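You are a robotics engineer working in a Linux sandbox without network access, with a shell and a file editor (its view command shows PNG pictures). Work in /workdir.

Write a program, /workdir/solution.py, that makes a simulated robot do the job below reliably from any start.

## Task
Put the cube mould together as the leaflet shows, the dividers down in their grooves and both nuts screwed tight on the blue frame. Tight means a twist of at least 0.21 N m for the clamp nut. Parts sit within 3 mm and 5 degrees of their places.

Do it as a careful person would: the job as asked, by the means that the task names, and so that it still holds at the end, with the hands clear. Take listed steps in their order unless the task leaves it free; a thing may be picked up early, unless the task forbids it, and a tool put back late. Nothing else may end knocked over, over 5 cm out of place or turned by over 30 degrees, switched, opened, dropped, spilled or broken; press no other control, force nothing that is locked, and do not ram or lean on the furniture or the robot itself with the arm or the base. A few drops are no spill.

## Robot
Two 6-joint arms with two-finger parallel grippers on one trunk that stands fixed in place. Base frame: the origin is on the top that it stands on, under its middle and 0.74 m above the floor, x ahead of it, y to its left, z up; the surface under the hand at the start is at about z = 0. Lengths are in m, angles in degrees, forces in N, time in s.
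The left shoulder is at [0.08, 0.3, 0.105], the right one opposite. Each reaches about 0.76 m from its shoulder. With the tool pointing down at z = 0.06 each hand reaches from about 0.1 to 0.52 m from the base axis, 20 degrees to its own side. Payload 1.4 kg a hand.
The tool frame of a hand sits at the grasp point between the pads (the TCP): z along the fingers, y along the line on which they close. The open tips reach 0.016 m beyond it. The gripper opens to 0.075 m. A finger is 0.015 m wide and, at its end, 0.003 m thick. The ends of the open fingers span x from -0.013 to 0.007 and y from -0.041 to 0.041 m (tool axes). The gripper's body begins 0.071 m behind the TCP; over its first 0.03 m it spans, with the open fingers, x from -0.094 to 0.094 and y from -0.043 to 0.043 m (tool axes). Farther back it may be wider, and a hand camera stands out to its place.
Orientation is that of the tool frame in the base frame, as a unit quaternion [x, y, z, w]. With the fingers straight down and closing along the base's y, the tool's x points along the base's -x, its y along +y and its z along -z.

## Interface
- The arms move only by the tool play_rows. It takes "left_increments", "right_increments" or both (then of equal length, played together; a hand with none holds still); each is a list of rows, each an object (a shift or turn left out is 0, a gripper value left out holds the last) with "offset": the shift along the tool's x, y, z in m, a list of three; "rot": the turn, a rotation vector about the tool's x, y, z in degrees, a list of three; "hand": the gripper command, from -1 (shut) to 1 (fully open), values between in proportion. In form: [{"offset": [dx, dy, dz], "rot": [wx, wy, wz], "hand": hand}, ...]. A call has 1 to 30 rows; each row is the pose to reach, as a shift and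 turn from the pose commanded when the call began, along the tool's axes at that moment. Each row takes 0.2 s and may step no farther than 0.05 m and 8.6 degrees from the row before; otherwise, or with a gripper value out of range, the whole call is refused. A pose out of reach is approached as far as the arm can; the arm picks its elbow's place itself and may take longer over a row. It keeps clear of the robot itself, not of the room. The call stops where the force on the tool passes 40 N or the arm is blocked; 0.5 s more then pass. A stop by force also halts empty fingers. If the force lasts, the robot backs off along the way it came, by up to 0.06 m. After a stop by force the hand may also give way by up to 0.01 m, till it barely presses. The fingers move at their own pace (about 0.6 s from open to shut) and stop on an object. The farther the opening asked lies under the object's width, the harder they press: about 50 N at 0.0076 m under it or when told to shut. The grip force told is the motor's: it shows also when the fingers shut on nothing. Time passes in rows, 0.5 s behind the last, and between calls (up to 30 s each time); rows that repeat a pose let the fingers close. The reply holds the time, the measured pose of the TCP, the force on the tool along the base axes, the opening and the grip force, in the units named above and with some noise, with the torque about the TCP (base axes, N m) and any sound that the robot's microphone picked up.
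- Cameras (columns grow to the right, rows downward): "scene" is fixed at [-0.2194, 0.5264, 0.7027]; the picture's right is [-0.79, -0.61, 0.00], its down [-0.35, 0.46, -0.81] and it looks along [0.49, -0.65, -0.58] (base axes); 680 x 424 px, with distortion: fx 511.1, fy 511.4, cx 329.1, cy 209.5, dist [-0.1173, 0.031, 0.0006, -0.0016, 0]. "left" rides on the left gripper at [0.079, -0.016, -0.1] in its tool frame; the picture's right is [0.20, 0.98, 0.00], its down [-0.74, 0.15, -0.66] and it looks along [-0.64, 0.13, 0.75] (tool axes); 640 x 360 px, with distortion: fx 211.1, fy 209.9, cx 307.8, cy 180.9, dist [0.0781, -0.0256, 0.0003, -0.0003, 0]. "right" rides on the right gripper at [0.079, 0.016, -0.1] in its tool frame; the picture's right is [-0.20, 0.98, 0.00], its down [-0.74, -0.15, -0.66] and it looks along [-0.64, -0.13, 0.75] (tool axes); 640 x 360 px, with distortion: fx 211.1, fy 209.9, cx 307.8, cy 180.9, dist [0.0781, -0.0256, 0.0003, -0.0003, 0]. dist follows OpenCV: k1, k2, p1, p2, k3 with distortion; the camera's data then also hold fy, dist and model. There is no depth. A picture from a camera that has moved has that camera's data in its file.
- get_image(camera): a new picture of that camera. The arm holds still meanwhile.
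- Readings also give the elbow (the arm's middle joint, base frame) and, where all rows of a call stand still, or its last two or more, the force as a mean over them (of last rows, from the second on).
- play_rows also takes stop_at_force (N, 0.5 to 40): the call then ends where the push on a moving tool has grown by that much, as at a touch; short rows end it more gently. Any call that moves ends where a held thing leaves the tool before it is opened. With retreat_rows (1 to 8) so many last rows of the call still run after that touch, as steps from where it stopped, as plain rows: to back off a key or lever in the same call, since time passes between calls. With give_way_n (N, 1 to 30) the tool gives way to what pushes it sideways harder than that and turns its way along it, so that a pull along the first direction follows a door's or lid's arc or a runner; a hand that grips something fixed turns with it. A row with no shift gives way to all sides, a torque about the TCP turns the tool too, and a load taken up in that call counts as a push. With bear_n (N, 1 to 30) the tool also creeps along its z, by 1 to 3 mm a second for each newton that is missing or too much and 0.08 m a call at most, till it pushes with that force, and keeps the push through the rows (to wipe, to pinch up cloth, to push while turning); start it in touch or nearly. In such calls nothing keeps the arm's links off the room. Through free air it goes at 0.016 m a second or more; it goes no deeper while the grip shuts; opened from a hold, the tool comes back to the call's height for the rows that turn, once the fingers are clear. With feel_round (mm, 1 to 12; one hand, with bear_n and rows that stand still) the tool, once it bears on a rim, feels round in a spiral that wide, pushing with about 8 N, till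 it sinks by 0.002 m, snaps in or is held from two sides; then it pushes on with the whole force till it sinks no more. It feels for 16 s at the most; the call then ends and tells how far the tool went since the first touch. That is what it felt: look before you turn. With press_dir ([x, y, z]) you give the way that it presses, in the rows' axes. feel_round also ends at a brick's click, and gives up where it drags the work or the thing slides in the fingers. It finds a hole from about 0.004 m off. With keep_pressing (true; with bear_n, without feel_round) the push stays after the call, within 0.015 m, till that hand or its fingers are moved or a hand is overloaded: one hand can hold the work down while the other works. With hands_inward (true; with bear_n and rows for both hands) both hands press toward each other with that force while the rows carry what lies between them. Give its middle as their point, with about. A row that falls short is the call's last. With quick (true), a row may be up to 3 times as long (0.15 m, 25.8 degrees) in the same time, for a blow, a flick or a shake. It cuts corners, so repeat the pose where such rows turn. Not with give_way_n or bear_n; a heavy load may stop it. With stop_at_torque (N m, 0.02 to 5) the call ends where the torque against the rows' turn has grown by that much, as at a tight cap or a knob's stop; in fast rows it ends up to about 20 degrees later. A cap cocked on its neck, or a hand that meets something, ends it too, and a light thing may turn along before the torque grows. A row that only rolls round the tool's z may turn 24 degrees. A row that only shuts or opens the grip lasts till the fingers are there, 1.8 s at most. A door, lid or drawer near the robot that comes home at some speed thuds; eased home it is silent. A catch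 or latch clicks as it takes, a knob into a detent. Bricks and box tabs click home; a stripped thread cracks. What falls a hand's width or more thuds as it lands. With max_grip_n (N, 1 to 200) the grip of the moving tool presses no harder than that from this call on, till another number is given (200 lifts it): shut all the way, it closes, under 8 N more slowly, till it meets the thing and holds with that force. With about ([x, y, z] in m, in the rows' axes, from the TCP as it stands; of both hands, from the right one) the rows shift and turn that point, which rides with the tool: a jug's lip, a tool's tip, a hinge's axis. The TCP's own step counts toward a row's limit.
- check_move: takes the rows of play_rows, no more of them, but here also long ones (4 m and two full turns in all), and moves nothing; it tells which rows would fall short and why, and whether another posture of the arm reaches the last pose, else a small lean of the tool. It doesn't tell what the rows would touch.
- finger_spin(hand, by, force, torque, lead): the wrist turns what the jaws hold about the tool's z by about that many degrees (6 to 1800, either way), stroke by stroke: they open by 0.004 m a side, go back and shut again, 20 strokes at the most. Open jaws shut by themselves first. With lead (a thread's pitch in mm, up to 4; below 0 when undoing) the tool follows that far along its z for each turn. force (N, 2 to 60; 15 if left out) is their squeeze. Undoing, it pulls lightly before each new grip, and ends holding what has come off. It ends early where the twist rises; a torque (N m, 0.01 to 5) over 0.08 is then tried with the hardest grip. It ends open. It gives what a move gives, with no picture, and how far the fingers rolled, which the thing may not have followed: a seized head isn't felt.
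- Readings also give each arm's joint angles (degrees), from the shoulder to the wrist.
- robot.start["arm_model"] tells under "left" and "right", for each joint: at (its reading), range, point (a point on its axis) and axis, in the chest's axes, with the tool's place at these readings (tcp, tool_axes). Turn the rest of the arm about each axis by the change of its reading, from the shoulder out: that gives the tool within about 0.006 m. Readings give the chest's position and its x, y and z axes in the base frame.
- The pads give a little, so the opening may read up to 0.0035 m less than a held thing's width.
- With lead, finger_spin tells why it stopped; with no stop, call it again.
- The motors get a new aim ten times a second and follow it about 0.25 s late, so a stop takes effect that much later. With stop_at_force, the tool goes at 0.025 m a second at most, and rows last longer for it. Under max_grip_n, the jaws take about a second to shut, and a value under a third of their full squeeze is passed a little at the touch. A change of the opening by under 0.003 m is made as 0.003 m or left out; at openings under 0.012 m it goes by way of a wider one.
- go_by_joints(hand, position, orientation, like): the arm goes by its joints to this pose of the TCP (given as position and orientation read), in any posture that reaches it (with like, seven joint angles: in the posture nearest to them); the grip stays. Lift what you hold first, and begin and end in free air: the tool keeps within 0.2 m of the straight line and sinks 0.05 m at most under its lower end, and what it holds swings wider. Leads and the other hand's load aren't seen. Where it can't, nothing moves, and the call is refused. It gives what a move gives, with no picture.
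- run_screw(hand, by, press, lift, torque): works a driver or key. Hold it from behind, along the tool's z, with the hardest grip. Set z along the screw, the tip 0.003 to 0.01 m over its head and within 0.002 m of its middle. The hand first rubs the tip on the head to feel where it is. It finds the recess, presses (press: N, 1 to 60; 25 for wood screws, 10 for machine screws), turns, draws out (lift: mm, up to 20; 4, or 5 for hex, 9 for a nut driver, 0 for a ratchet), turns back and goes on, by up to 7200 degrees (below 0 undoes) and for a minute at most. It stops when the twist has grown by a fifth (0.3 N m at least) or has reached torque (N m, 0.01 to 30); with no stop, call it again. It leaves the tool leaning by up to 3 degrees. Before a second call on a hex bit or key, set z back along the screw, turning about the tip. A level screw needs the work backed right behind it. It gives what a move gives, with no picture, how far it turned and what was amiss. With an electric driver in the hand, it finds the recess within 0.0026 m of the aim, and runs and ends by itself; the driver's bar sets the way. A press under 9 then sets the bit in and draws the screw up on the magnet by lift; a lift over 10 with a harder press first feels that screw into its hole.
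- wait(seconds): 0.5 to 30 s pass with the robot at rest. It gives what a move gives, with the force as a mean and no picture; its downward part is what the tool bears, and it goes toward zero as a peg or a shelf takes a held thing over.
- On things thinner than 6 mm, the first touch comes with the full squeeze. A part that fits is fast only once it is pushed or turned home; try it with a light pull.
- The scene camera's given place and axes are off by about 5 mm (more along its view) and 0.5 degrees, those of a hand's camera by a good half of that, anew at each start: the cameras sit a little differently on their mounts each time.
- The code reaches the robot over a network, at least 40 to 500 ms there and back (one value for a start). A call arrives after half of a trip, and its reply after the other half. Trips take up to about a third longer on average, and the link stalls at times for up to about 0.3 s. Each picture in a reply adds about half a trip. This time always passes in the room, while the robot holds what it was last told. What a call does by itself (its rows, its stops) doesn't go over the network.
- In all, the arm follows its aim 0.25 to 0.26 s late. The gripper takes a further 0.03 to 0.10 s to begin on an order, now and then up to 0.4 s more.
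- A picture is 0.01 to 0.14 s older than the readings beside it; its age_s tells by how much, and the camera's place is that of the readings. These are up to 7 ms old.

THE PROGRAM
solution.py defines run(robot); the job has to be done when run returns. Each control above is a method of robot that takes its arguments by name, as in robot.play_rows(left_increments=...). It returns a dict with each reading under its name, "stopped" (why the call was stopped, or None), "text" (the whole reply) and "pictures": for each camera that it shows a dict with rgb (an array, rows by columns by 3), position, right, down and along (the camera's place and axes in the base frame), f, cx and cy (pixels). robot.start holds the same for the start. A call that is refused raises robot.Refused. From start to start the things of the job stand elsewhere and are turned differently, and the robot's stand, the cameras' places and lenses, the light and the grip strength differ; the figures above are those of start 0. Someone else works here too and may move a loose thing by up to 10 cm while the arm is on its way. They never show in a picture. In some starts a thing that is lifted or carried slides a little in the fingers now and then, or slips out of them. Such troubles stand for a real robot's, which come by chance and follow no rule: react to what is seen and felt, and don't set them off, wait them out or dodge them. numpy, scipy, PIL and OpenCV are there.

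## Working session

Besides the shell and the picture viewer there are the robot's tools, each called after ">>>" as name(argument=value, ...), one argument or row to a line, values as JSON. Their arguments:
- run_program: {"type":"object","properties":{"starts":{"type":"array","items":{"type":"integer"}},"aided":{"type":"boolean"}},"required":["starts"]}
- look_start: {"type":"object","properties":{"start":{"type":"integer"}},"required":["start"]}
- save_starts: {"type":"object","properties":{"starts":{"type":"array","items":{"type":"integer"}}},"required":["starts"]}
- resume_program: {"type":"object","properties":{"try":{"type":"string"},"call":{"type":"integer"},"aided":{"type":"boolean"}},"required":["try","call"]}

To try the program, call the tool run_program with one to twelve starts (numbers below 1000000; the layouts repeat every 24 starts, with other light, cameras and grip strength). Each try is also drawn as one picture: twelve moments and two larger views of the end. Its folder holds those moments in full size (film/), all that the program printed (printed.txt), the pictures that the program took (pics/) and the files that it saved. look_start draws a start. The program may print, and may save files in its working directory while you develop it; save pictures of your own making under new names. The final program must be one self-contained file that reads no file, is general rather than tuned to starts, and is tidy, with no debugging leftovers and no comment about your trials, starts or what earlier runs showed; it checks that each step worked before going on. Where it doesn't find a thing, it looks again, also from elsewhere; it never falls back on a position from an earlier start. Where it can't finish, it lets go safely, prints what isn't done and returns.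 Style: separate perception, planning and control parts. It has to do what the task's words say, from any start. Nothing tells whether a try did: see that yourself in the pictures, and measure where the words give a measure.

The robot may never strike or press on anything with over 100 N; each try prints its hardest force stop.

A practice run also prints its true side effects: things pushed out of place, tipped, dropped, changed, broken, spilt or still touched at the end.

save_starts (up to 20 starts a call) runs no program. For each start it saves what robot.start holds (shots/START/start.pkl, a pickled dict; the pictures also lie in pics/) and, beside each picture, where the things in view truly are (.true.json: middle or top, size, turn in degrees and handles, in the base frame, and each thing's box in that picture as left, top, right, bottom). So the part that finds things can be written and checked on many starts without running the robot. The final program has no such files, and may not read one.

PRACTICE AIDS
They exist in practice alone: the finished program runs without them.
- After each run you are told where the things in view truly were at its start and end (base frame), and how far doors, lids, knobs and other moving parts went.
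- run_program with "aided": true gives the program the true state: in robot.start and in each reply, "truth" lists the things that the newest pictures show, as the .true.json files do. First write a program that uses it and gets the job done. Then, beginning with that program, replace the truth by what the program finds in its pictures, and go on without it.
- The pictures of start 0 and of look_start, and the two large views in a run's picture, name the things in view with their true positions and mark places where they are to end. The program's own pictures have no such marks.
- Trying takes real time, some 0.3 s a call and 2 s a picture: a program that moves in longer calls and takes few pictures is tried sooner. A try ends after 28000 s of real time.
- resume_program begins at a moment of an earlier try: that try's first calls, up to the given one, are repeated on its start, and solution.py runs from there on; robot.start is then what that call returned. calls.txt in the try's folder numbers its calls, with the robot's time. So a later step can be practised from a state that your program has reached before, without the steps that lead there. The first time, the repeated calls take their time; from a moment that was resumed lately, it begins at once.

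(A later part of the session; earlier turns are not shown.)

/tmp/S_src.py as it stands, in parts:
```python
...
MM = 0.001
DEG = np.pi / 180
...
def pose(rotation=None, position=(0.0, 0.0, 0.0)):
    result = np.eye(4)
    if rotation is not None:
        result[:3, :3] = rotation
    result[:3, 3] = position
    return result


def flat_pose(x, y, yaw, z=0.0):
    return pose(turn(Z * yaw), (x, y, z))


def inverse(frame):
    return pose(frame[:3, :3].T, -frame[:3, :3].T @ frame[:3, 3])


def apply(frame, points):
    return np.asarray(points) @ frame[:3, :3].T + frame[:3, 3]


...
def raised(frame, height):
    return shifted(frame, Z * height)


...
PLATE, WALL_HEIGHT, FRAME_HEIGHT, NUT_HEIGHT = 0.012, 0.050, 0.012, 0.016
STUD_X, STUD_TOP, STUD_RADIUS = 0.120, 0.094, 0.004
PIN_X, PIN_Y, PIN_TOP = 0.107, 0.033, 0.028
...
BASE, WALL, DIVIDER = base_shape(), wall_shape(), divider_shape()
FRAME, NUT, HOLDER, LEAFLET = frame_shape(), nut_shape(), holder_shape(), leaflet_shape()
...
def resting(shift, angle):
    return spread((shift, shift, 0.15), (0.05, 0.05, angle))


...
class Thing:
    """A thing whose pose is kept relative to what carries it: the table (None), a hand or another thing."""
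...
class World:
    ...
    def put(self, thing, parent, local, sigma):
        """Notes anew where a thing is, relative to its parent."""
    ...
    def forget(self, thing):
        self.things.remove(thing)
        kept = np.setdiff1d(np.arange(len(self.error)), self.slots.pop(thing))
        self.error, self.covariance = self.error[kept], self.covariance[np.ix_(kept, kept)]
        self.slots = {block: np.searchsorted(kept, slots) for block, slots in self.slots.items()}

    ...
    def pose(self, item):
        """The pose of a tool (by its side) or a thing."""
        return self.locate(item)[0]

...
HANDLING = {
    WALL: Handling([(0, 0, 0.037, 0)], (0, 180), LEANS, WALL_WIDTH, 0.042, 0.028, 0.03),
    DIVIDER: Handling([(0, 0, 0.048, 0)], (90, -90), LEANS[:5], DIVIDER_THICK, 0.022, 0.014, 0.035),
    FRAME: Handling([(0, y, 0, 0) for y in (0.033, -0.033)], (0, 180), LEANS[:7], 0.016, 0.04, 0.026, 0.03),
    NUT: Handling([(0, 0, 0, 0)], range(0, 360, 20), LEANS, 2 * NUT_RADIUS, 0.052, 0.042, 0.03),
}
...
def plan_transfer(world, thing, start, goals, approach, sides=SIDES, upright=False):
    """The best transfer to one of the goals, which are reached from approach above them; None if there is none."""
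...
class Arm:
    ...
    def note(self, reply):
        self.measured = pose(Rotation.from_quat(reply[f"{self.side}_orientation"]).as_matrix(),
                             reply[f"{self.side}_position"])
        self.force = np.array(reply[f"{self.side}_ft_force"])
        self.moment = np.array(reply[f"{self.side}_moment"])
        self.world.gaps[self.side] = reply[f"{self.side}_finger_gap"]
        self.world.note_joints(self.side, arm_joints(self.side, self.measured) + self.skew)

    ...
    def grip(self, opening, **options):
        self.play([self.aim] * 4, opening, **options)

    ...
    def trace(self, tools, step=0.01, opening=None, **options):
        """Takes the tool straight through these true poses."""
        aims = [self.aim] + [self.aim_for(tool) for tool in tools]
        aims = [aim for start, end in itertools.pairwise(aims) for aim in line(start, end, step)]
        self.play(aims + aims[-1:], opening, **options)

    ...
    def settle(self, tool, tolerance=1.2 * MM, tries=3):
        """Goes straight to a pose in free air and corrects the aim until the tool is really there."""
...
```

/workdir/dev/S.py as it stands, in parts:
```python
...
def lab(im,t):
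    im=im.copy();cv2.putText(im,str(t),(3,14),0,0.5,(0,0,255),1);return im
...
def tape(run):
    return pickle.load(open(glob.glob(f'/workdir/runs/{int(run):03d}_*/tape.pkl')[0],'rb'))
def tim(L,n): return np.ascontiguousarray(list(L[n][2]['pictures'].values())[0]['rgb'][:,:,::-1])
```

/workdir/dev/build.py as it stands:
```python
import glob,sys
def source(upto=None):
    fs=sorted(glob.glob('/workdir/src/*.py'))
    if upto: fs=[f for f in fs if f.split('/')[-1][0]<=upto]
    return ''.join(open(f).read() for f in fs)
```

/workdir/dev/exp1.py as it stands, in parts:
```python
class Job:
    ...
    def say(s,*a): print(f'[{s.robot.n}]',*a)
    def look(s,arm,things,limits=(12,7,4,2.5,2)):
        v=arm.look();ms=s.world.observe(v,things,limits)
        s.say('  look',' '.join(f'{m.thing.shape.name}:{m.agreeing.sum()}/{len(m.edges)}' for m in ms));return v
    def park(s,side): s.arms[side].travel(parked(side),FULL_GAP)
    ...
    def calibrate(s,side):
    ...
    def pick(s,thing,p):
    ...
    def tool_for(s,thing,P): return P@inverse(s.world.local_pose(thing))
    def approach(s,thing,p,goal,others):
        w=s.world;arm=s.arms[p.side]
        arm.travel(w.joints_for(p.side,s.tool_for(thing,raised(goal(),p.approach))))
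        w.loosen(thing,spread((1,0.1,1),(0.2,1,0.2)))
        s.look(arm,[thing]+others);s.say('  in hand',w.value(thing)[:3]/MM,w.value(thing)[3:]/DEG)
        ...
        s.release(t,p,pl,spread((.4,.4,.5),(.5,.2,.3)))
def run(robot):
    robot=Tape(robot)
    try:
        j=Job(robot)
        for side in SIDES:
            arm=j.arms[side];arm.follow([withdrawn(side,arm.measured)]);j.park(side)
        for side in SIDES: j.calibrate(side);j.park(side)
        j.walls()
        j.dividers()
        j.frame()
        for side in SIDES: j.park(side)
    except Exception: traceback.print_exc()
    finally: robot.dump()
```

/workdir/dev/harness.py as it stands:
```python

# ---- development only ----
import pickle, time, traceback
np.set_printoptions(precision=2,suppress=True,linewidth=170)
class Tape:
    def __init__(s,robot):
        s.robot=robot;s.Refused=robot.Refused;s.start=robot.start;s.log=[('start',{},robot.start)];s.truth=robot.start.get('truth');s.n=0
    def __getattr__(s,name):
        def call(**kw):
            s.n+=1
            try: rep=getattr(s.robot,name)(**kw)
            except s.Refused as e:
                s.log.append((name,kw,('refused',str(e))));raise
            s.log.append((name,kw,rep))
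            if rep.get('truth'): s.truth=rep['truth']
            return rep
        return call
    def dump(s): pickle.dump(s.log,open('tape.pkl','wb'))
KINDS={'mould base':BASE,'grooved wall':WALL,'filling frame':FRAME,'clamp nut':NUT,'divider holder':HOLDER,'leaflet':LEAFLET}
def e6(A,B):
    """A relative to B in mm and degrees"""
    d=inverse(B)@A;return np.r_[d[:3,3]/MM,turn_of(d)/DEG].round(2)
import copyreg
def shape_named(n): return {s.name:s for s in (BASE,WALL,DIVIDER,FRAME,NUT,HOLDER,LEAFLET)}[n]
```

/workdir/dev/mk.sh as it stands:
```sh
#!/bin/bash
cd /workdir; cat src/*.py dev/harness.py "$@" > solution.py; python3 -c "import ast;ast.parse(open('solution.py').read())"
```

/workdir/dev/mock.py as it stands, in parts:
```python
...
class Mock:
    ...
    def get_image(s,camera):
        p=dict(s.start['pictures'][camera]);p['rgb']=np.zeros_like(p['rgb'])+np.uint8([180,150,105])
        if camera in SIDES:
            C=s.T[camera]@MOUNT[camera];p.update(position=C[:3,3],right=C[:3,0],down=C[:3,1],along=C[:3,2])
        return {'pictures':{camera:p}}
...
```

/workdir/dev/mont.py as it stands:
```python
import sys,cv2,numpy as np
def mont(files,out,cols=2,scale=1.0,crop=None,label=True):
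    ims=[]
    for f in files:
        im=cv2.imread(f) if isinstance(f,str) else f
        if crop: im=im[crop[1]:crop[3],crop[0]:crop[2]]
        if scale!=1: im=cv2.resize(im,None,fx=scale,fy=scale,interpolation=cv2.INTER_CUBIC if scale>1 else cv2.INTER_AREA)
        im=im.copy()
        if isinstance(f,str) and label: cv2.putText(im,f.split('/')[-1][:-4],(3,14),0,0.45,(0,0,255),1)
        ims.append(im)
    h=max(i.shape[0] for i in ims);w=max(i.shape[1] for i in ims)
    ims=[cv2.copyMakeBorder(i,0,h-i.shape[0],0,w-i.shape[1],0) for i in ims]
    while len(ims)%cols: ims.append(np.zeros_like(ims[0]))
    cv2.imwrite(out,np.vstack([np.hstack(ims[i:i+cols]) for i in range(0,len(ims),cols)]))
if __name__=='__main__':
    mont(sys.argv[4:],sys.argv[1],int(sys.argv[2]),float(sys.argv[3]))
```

View /workdir/pics/m.png

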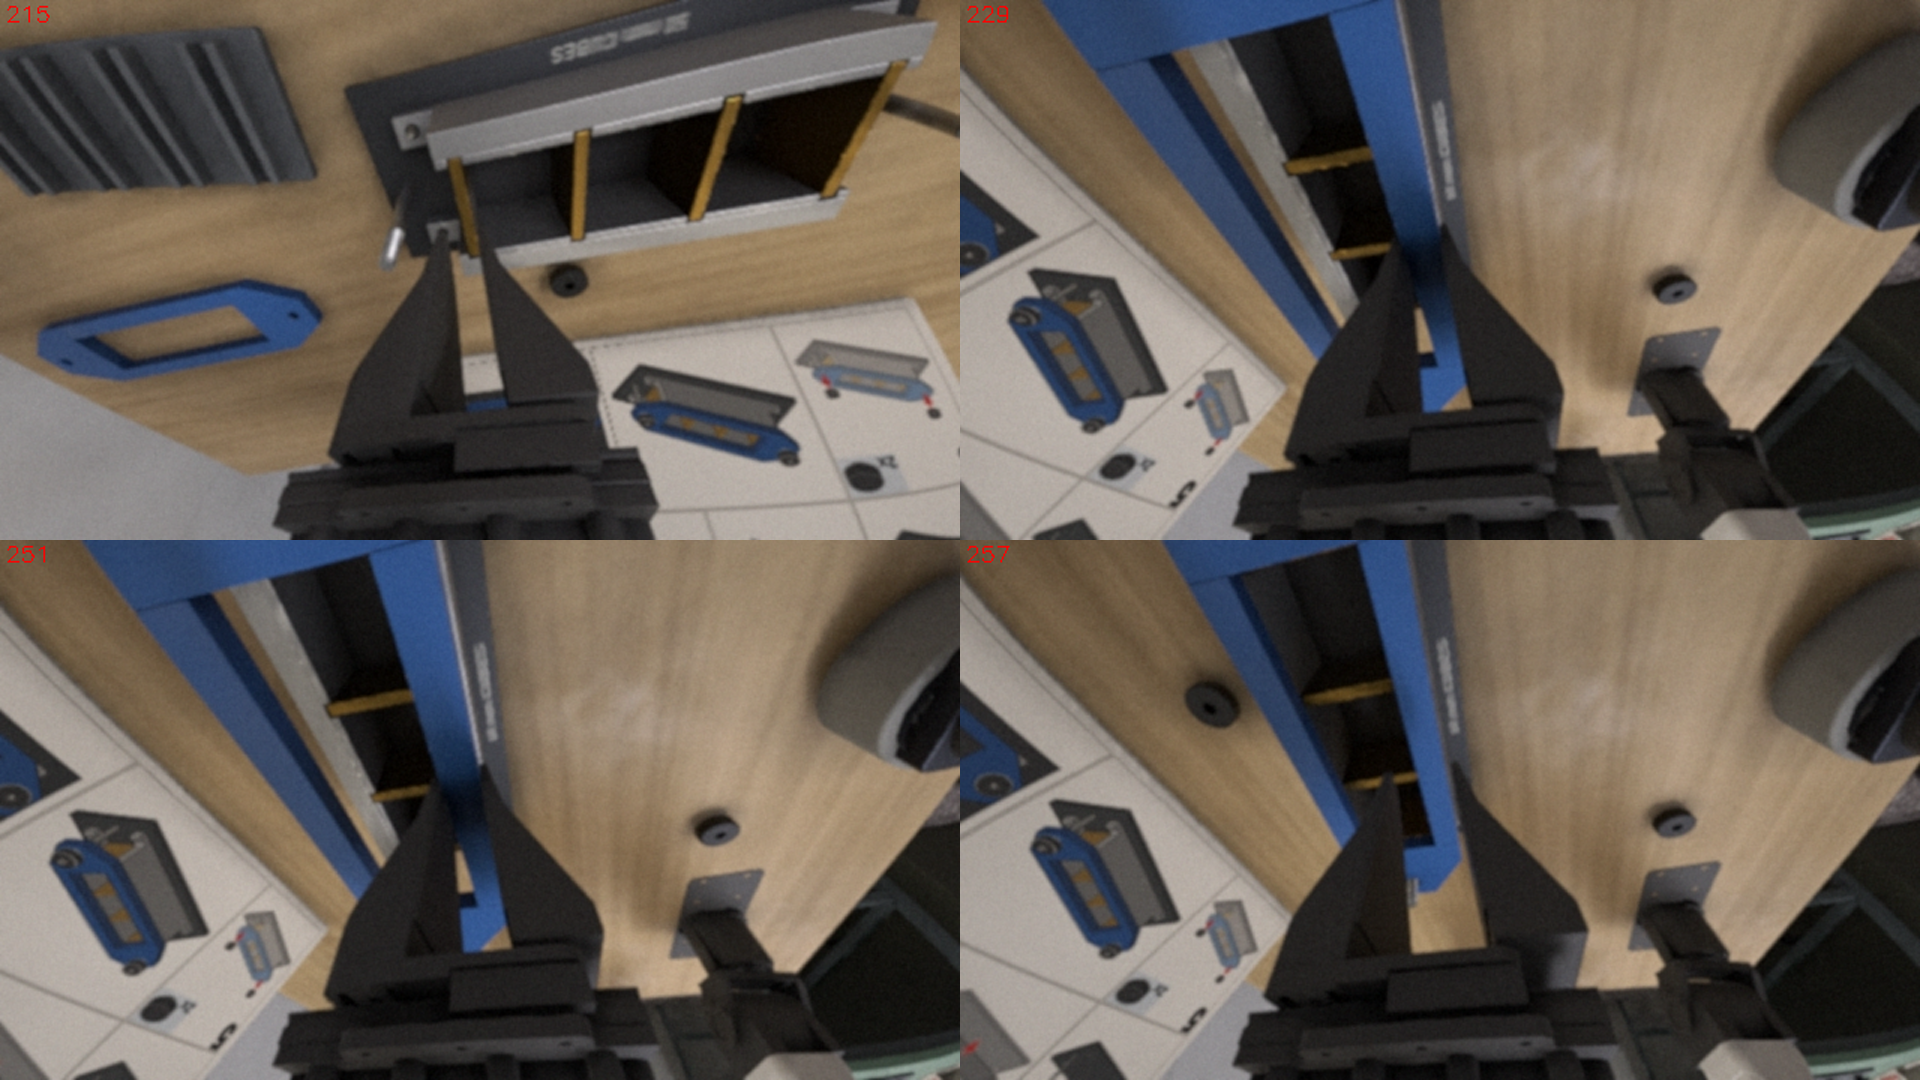

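```bash
cd /workdir; tail -4 runs/009_start7/calls.txt; python3 - <<'E'
s=open('/workdir/dev/exp1.py').read()
s=s[:s.index("def run(robot)")]
s+='''
def run(robot):
    robot=Tape(robot)
    T=lambda n,x,y,a: dict(name=n,centre=[x,y,0],yaw=a)
    robot.start['truth']=[T('mould base',.304,-.065,-95),T('clamp nut',.409,-.094,0),T('clamp nut',.091,.116,0),T('divider holder',.217,-.32,-103),T('leaflet',.601,-.037,-93)]
    try:
        j=Job(robot);w=j.world
        for d in j.th['divider']: w.forget(d)
        parts=[w.put(Thing(WALL),j.base,pl,resting(.3,.2)) for pl in (flat_pose(0,PIN_Y,0,PLATE),flat_pose(0,-PIN_Y,np.pi,PLATE))]
        fr=w.put(Thing(FRAME),j.base,flat_pose(0,0,0,0.062),resting(.4,.2))
        for side,n in zip(('right','left'),j.th['nut']):
            j.calibrate(side);arm=j.arms[side];h=HANDLING[NUT]
            x=max((-STUD_X,STUD_X),key=lambda x:apply(w.pose(j.base),(x,0,0))[1]*(1 if side=='left' else -1))
            p=plan_transfer(w,n,w.pose(n),[w.pose(j.base)@flat_pose(x,0,a*DEG,0.078) for a in range(0,360,30)],0.028,[side],True)
            pl=inverse(w.pose(j.base))@p.goal;pl[2,3]=STUD_TOP;goal=lambda:w.pose(j.base)@pl;p.approach=0.012
            j.pick(n,p)
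            j.approach(n,p,goal,[j.base,fr])
            arm.settle(j.tool_for(n,raised(goal(),0.004)))
            j.look(arm,[n,j.base,fr]);j.say('above',e6(w.pose(n),goal()),arm.joints/DEG)
            for z in (0,-3,-6,-9):
                arm.trace([j.tool_for(n,raised(goal(),z*MM))],0.002);j.say('down',z,e6(w.pose(n),goal()),arm.force)
            j.look(arm,[n,j.base,fr])
            for k in range(3 if side=='right' else 8):
                r=robot.finger_spin(hand=side,by=360 if side=='right' else 1800,lead=1.25,torque=0.3)
                arm.note(r);arm.aim=arm.measured
                j.say('spin',{k:v for k,v in r.items() if not k.startswith(('left_','right_','chest','text','truth','pictures'))},[l for l in r['text'].split('\\n') if not l.startswith(('left_','right_','chest','clock'))])
                j.say('   ',e6(w.pose(n),goal()),arm.force,arm.gap,arm.joints/DEG)
                robot.get_image(camera=side);j.say([t['centre'] for t in robot.truth if t['name']=='clamp nut'])
                if 'twist' in r['text'] and side=='left' and k>2: break
            w.put(n,j.base,pl,resting(1,1))
            arm.grip(0.045);arm.trace([raised(arm.tool,0.03)]);w.forget(n);j.park(side)
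    except Exception: traceback.print_exc()
    finally: robot.dump()
'''
open('/workdir/dev/exp2.py','w').write(s)
E
dev/mk.sh dev/exp2.py
```

```text
256 478.2 s play_rows
257 478.6 s get_image
258 480.2 s play_rows
259 486.0 s play_rows
```

>>> resume_program(
  try="009_start7",
  call=259,
  aided=true,
)

```text
start 7: the program ran to its end; ended at 1236 s after 86 calls; force stops 0; side effects: none; picture: runs/010_start7/film.png
truly, at the start (base frame, m): mould base middle [0.304, -0.065, 0.047], turned -95.0 degrees; grooved wall middle [0.232, 0.256, 0.025], turned 85.0 degrees; grooved wall middle [0.44, 0.267, 0.025], turned -4.0 degrees; mould divider middle [0.232, -0.255, 0.035], turned -103.0 degrees; mould divider middle [0.222, -0.298, 0.035], turned -103.0 degrees; mould divider middle [0.212, -0.341, 0.035], turned -103.0 degrees; mould divider middle [0.202, -0.384, 0.035], turned -103.0 degrees; filling frame middle [0.374, -0.45, 0.006], turned -92.0 degrees; clamp nut middle [0.409, -0.094, 0.008], turned 112.0 degrees; clamp nut middle [0.091, 0.116, 0.008], turned 162.0 degrees; divider holder middle [0.217, -0.32, 0.011], turned -103.0 degrees; leaflet middle [0.601, -0.037, 0.133], turned -93.0 degrees
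truly, at the end (base frame, m): mould base middle [0.304, -0.065, 0.047], turned -95.0 degrees; grooved wall middle [0.271, -0.062, 0.037], turned 85.0 degrees; grooved wall middle [0.337, -0.068, 0.037], turned -95.0 degrees; mould divider middle [0.306, -0.037, 0.037], turned -95.0 degrees; mould divider middle [0.301, -0.093, 0.037], turned -95.0 degrees; mould divider middle [0.296, -0.149, 0.037], turned -95.0 degrees; filling frame middle [0.304, -0.065, 0.068], turned 85.0 degrees; clamp nut middle [0.29, -0.15, 0.082], turned -59.0 degrees; clamp nut middle [0.313, 0.128, 0.015], turned -65.0 degrees; divider holder middle [0.217, -0.32, 0.011], turned -103.0 degrees
, 'fingers rolled: 0.0', 'strokes: 0', 'stopped: the grip shut on nothing']
[67]     [  3.72  -1.17 -16.56   0.51   0.43 -21.61] [-0.3  0.5  0.5] 0.0072 [-49.02  14.77   2.75 -19.35  -5.7  -92.82]
[68] [[0.288, -0.151, 0.082], [0.313, 0.128, 0.015]]
[69] spin {'stopped': None, 'clock': 815.3, 'fingers rolled': 3.0, 'strokes': 3} ['fingers rolled: 3.0', 'strokes: 3']
[69]     [  1.47  -3.33 -24.62   0.67   1.48 -44.71] [0.3 0.6 0.8] 0.0749 [ -48.6    11.72    8.55  -21.55   -4.34 -116.33]
[70] [[0.288, -0.151, 0.082], [0.313, 0.128, 0.015]]
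[71] spin {'stopped': None, 'clock': 896.0, 'fingers rolled': 3.0, 'strokes': 3} ['fingers rolled: 3.0', 'strokes: 3']
[71]     [  7.36  -3.64 -25.15   1.55   1.34 -45.35] [-0.3  1.1  1.1] 0.0749 [ -49.44   11.09    9.46  -22.67   -4.59 -116.14]
[72] [[0.288, -0.151, 0.082], [0.313, 0.128, 0.015]]
[73] spin {'stopped': None, 'clock': 974.2, 'fingers rolled': 3.0, 'strokes': 3} ['fingers rolled: 3.0', 'strokes: 3']
[73]     [  8.7   -7.06 -25.5    1.46   1.65 -46.06] [-0.5 -0.4 -0.4] 0.0749 [ -49.98   10.44   10.36  -22.87   -4.26 -116.3 ]
[74] [[0.287, -0.151, 0.082], [0.313, 0.128, 0.015]]
[75] spin {'stopped': None, 'clock': 1053.4, 'fingers rolled': 3.0, 'strokes': 3} ['fingers rolled: 3.0', 'strokes: 3']
[75]     [ 12.19  -5.37 -30.05   2.81   1.93 -46.45] [-0.3  0.5 -0.5] 0.0749 [ -50.54    9.79   12.31  -25.51   -4.14 -116.15]
[76] [[0.288, -0.149, 0.082], [0.313, 0.128, 0.015]]
[77] spin {'stopped': 'the arm has no room for the strokes', 'clock': 1107.5, 'fingers rolled': 3.0, 'strokes': 3} ['fingers rolled: 3.0', 'strokes: 3', 'stopped: the arm has no room for the strokes']
[77]     [ 18.89  -3.16 -41.37   1.49   2.35 -47.81] [ 0.7 -0.3  0.7] 0.0583 [ -51.82   12.14   12.01  -26.3    -3.56 -116.2 ]
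[78] [[0.288, -0.15, 0.082], [0.313, 0.128, 0.015]]
[79] spin {'stopped': None, 'clock': 1167.6, 'fingers rolled': 3.0, 'strokes': 3} ['fingers rolled: 3.0', 'strokes: 3']
[79]     [ 19.56  -2.92 -48.47   1.71   3.04 -48.16] [ 0.3 -0.6  0.3] 0.0749 [ -52.28   12.24   13.64  -28.32   -2.9  -116.09]
[80] [[0.288, -0.15, 0.082], [0.313, 0.128, 0.015]]
[81] spin {'stopped': 'the arm has no room for the strokes', 'clock': 1222.2, 'fingers rolled': 3.0, 'strokes': 3} ['fingers rolled: 3.0', 'strokes: 3', 'stopped: the arm has no room for the strokes']
[81]     [ 18.24  -2.15 -49.61   1.08   3.36 -48.08] [0.1 0.6 0.6] 0.0587 [ -52.24   12.94   13.04  -27.83   -2.54 -116.04]
[82] [[0.289, -0.15, 0.082], [0.313, 0.128, 0.015]]
```

```bash
cd /workdir; head -60 runs/010_start7/printed.txt | cut -c1-220; python3 - <<'E'
import sys
sys.path.insert(0,'dev')
from S import *
L=tape(10)
ns=[n for n,e in enumerate(L) if e[0]=='get_image'];print(ns)
mont([lab(tim(L,n)[0:220,170:470],n) for n in ns[5:11]+ns[16:22]],'pics/m.png',4,1.6)
E
```

```text
[2]   look base:70/91
[4]   look base:97/97
[6]   look base:102/102
[8]   look base:111/113
[8] right zero [ 0.21  0.46 -0.07  0.48 -0.89 -0.57]
[8] pick nut right 0 0.2
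[11]   look nut:29/46
[17]   shut 0.0288 [ 0.63 -1.25 -3.03  0.32  0.02 -0.13] [ 0.3 -0.5  3.9]
[18]   lifted 0.0288 sag [0.73 0.89 3.36] [ 0.24 -0.47  0.02] [ 0.4 -1.4 -1.2] [ 0.04 -0.02  0.06]
[20]   look nut:24/25 base:24/24 frame:82/82
[20]   in hand [-2.2  -0.75  1.84] [0.36 2.37 0.08]
[25]   look nut:23/25 base:23/23 frame:79/79
[25] above [-0.16 -0.71  2.6   1.07  1.62  0.28] [ 18.02  -4.38  20.12 -16.64  -0.34 -92.69]
[26] down 0 [-0.45 -0.18  0.03  0.09  0.    0.35] [ 0.2 -1.1  0.3]
[27] down -3 [-0.62 -0.86 -2.94  0.08  0.    0.35] [ 0.7  1.3 -0.5]
[28] down -6 [-0.62 -0.21 -4.56  0.2   0.12  0.35] [ 0.6 -0.3  2.4]
[29] down -9 [-0.54 -0.15 -4.76  0.2   0.12  0.35] [1.9 1.1 3.8]
[30]   look nut:22/25 base:21/21 frame:77/77
[31] spin {'stopped': 'the grip shut on nothing', 'clock': 581.7, 'fingers rolled': 0.0, 'strokes': 0} ['fingers rolled: 0.0', 'strokes: 0', 'stopped: the grip shut on nothing']
[31]     [  0.96  -3.49 -13.84   2.16   0.1  -23.09] [ 0.   0.5 -0.1] 0.0072 [  19.55   -7.98   26.94  -19.95   -1.76 -117.59]
[32] [[0.287, -0.151, 0.082], [0.091, 0.116, 0.008]]
[33] spin {'stopped': 'the grip shut on nothing', 'clock': 635.5, 'fingers rolled': 0.0, 'strokes': 0} ['fingers rolled: 0.0', 'strokes: 0', 'stopped: the grip shut on nothing']
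[33]     [  6.04 -14.65 -24.13   1.26   1.36 -25.99] [ 1.   0.5 -0.2] 0.0 [  16.49   -7.9    29.26  -20.96   -0.98 -117.39]
[34] [[0.287, -0.151, 0.082], [0.091, 0.116, 0.008]]
[35] spin {'stopped': 'the jaws are shut, and hold nothing', 'clock': 638.5, 'fingers rolled': 0.0, 'strokes': 0} ['fingers rolled: 0.0', 'strokes: 0', 'stopped: the jaws are shut, and hold nothing']
[35]     [  6.04 -14.65 -24.23   1.26   1.36 -25.99] [-0.4  0.1  0.6] 0.0 [  16.49   -7.9    29.29  -20.98   -0.98 -117.39]
[36] [[0.287, -0.151, 0.082], [0.091, 0.116, 0.008]]
[41]   look base:113/113
[43]   look base:93/93
[45]   look base:91/91
[47]   look base:93/93
[47] left zero [-0.76  0.86 -0.55  1.68  3.39 -3.97]
[47] pick nut left 0 0.2
[50]   look nut:26/46
[55]   shut 0.0288 [ 0.35  0.74 -4.07 -0.03  0.21 -0.01] [-0.2  2.6 12.1]
[56]   lifted 0.0288 sag [ 1.3  -1.41  0.49] [-0.28 -0.1  -0.18] [ 1.6 -2.4  0.1] [ 0.03  0.03 -0.02]
[58]   look nut:18/23 base:100/100 frame:97/98
[58]   in hand [-2.14  0.9   1.54] [-0.47  1.05 -0.1 ]
[61]   look nut:19/23 base:98/98 frame:89/89
[61] above [ 0.09 -0.36  3.44  0.19  1.07 -0.04] [-48.91  17.7   -5.49 -14.15  -4.36 -71.26]
[62] down 0 [-0.61 -0.35 -0.36 -0.2  -0.13  0.31] [-2.3  2.3 -1.8]
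[63] down -3 [-0.39  0.33 -1.86 -0.06 -0.07  0.16] [-0.2 -0.1  0.7]
[64] down -6 [-0.5  -0.82 -5.96 -0.32 -0.07  0.21] [-0.6  0.9 -0.1]
[65] down -9 [-0.42 -0.65 -5.97  0.03 -0.11  0.16] [ 1.4 -1.6  3.1]
[66]   look nut:17/23 base:96/96 frame:86/86
[67] spin {'stopped': 'the grip shut on nothing', 'clock': 741.8, 'heard': 'thud', 'fingers rolled': 0.0, 'strokes': 0} ['heard: thud', 'fingers rolled: 0.0', 'strokes: 0', 'stopped: the grip shut on nothing']
[67]     [  3.72  -1.17 -16.56   0.51   0.43 -21.61] [-0.3  0.5  0.5] 0.0072 [-49.02  14.77   2.75 -19.35  -5.7  -92.82]
[68] [[0.288, -0.151, 0.082], [0.313, 0.128, 0.015]]
[69] spin {'stopped': None, 'clock': 815.3, 'fingers rolled': 3.0, 'strokes': 3} ['fingers rolled: 3.0', 'strokes: 3']
[69]     [  1.47  -3.33 -24.62   0.67   1.48 -44.71] [0.3 0.6 0.8] 0.0749 [ -48.6    11.72    8.55  -21.55   -4.34 -116.33]
[70] [[0.288, -0.151, 0.082], [0.313, 0.128, 0.015]]
[71] spin {'stopped': None, 'clock': 896.0, 'fingers rolled': 3.0, 'strokes': 3} ['fingers rolled: 3.0', 'strokes: 3']
[71]     [  7.36  -3.64 -25.15   1.55   1.34 -45.35] [-0.3  1.1  1.1] 0.0749 [ -49.44   11.09    9.46  -22.67   -4.59 -116.14]
[72] [[0.288, -0.151, 0.082], [0.313, 0.128, 0.015]]
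[73] spin {'stopped': None, 'clock': 974.2, 'fingers rolled': 3.0, 'strokes': 3} ['fingers rolled: 3.0', 'strokes: 3']
[73]     [  8.7   -7.06 -25.5    1.46   1.65 -46.06] [-0.5 -0.4 -0.4] 0.0749 [ -49.98   10.44   10.36  -22.87   -4.26 -116.3 ]
[74] [[0.287, -0.151, 0.082], [0.313, 0.128, 0.015]]
[75] spin {'stopped': None, 'clock': 1053.4, 'fingers rolled': 3.0, 'strokes': 3} ['fingers rolled: 3.0', 'strokes: 3']
[75]     [ 12.19  -5.37 -30.05   2.81   1.93 -46.45] [-0.3  0.5 -0.5] 0.0749 [ -50.54    9.79   12.31  -25.51   -4.14 -116.15]
[76] [[0.288, -0.149, 0.082], [0.313, 0.128, 0.015]]
[2, 4, 6, 8, 11, 20, 25, 30, 32, 34, 36, 41, 43, 45, 47, 50, 58, 61, 66, 68, 70, 72, 74, 76, 78, 80, 82]
```

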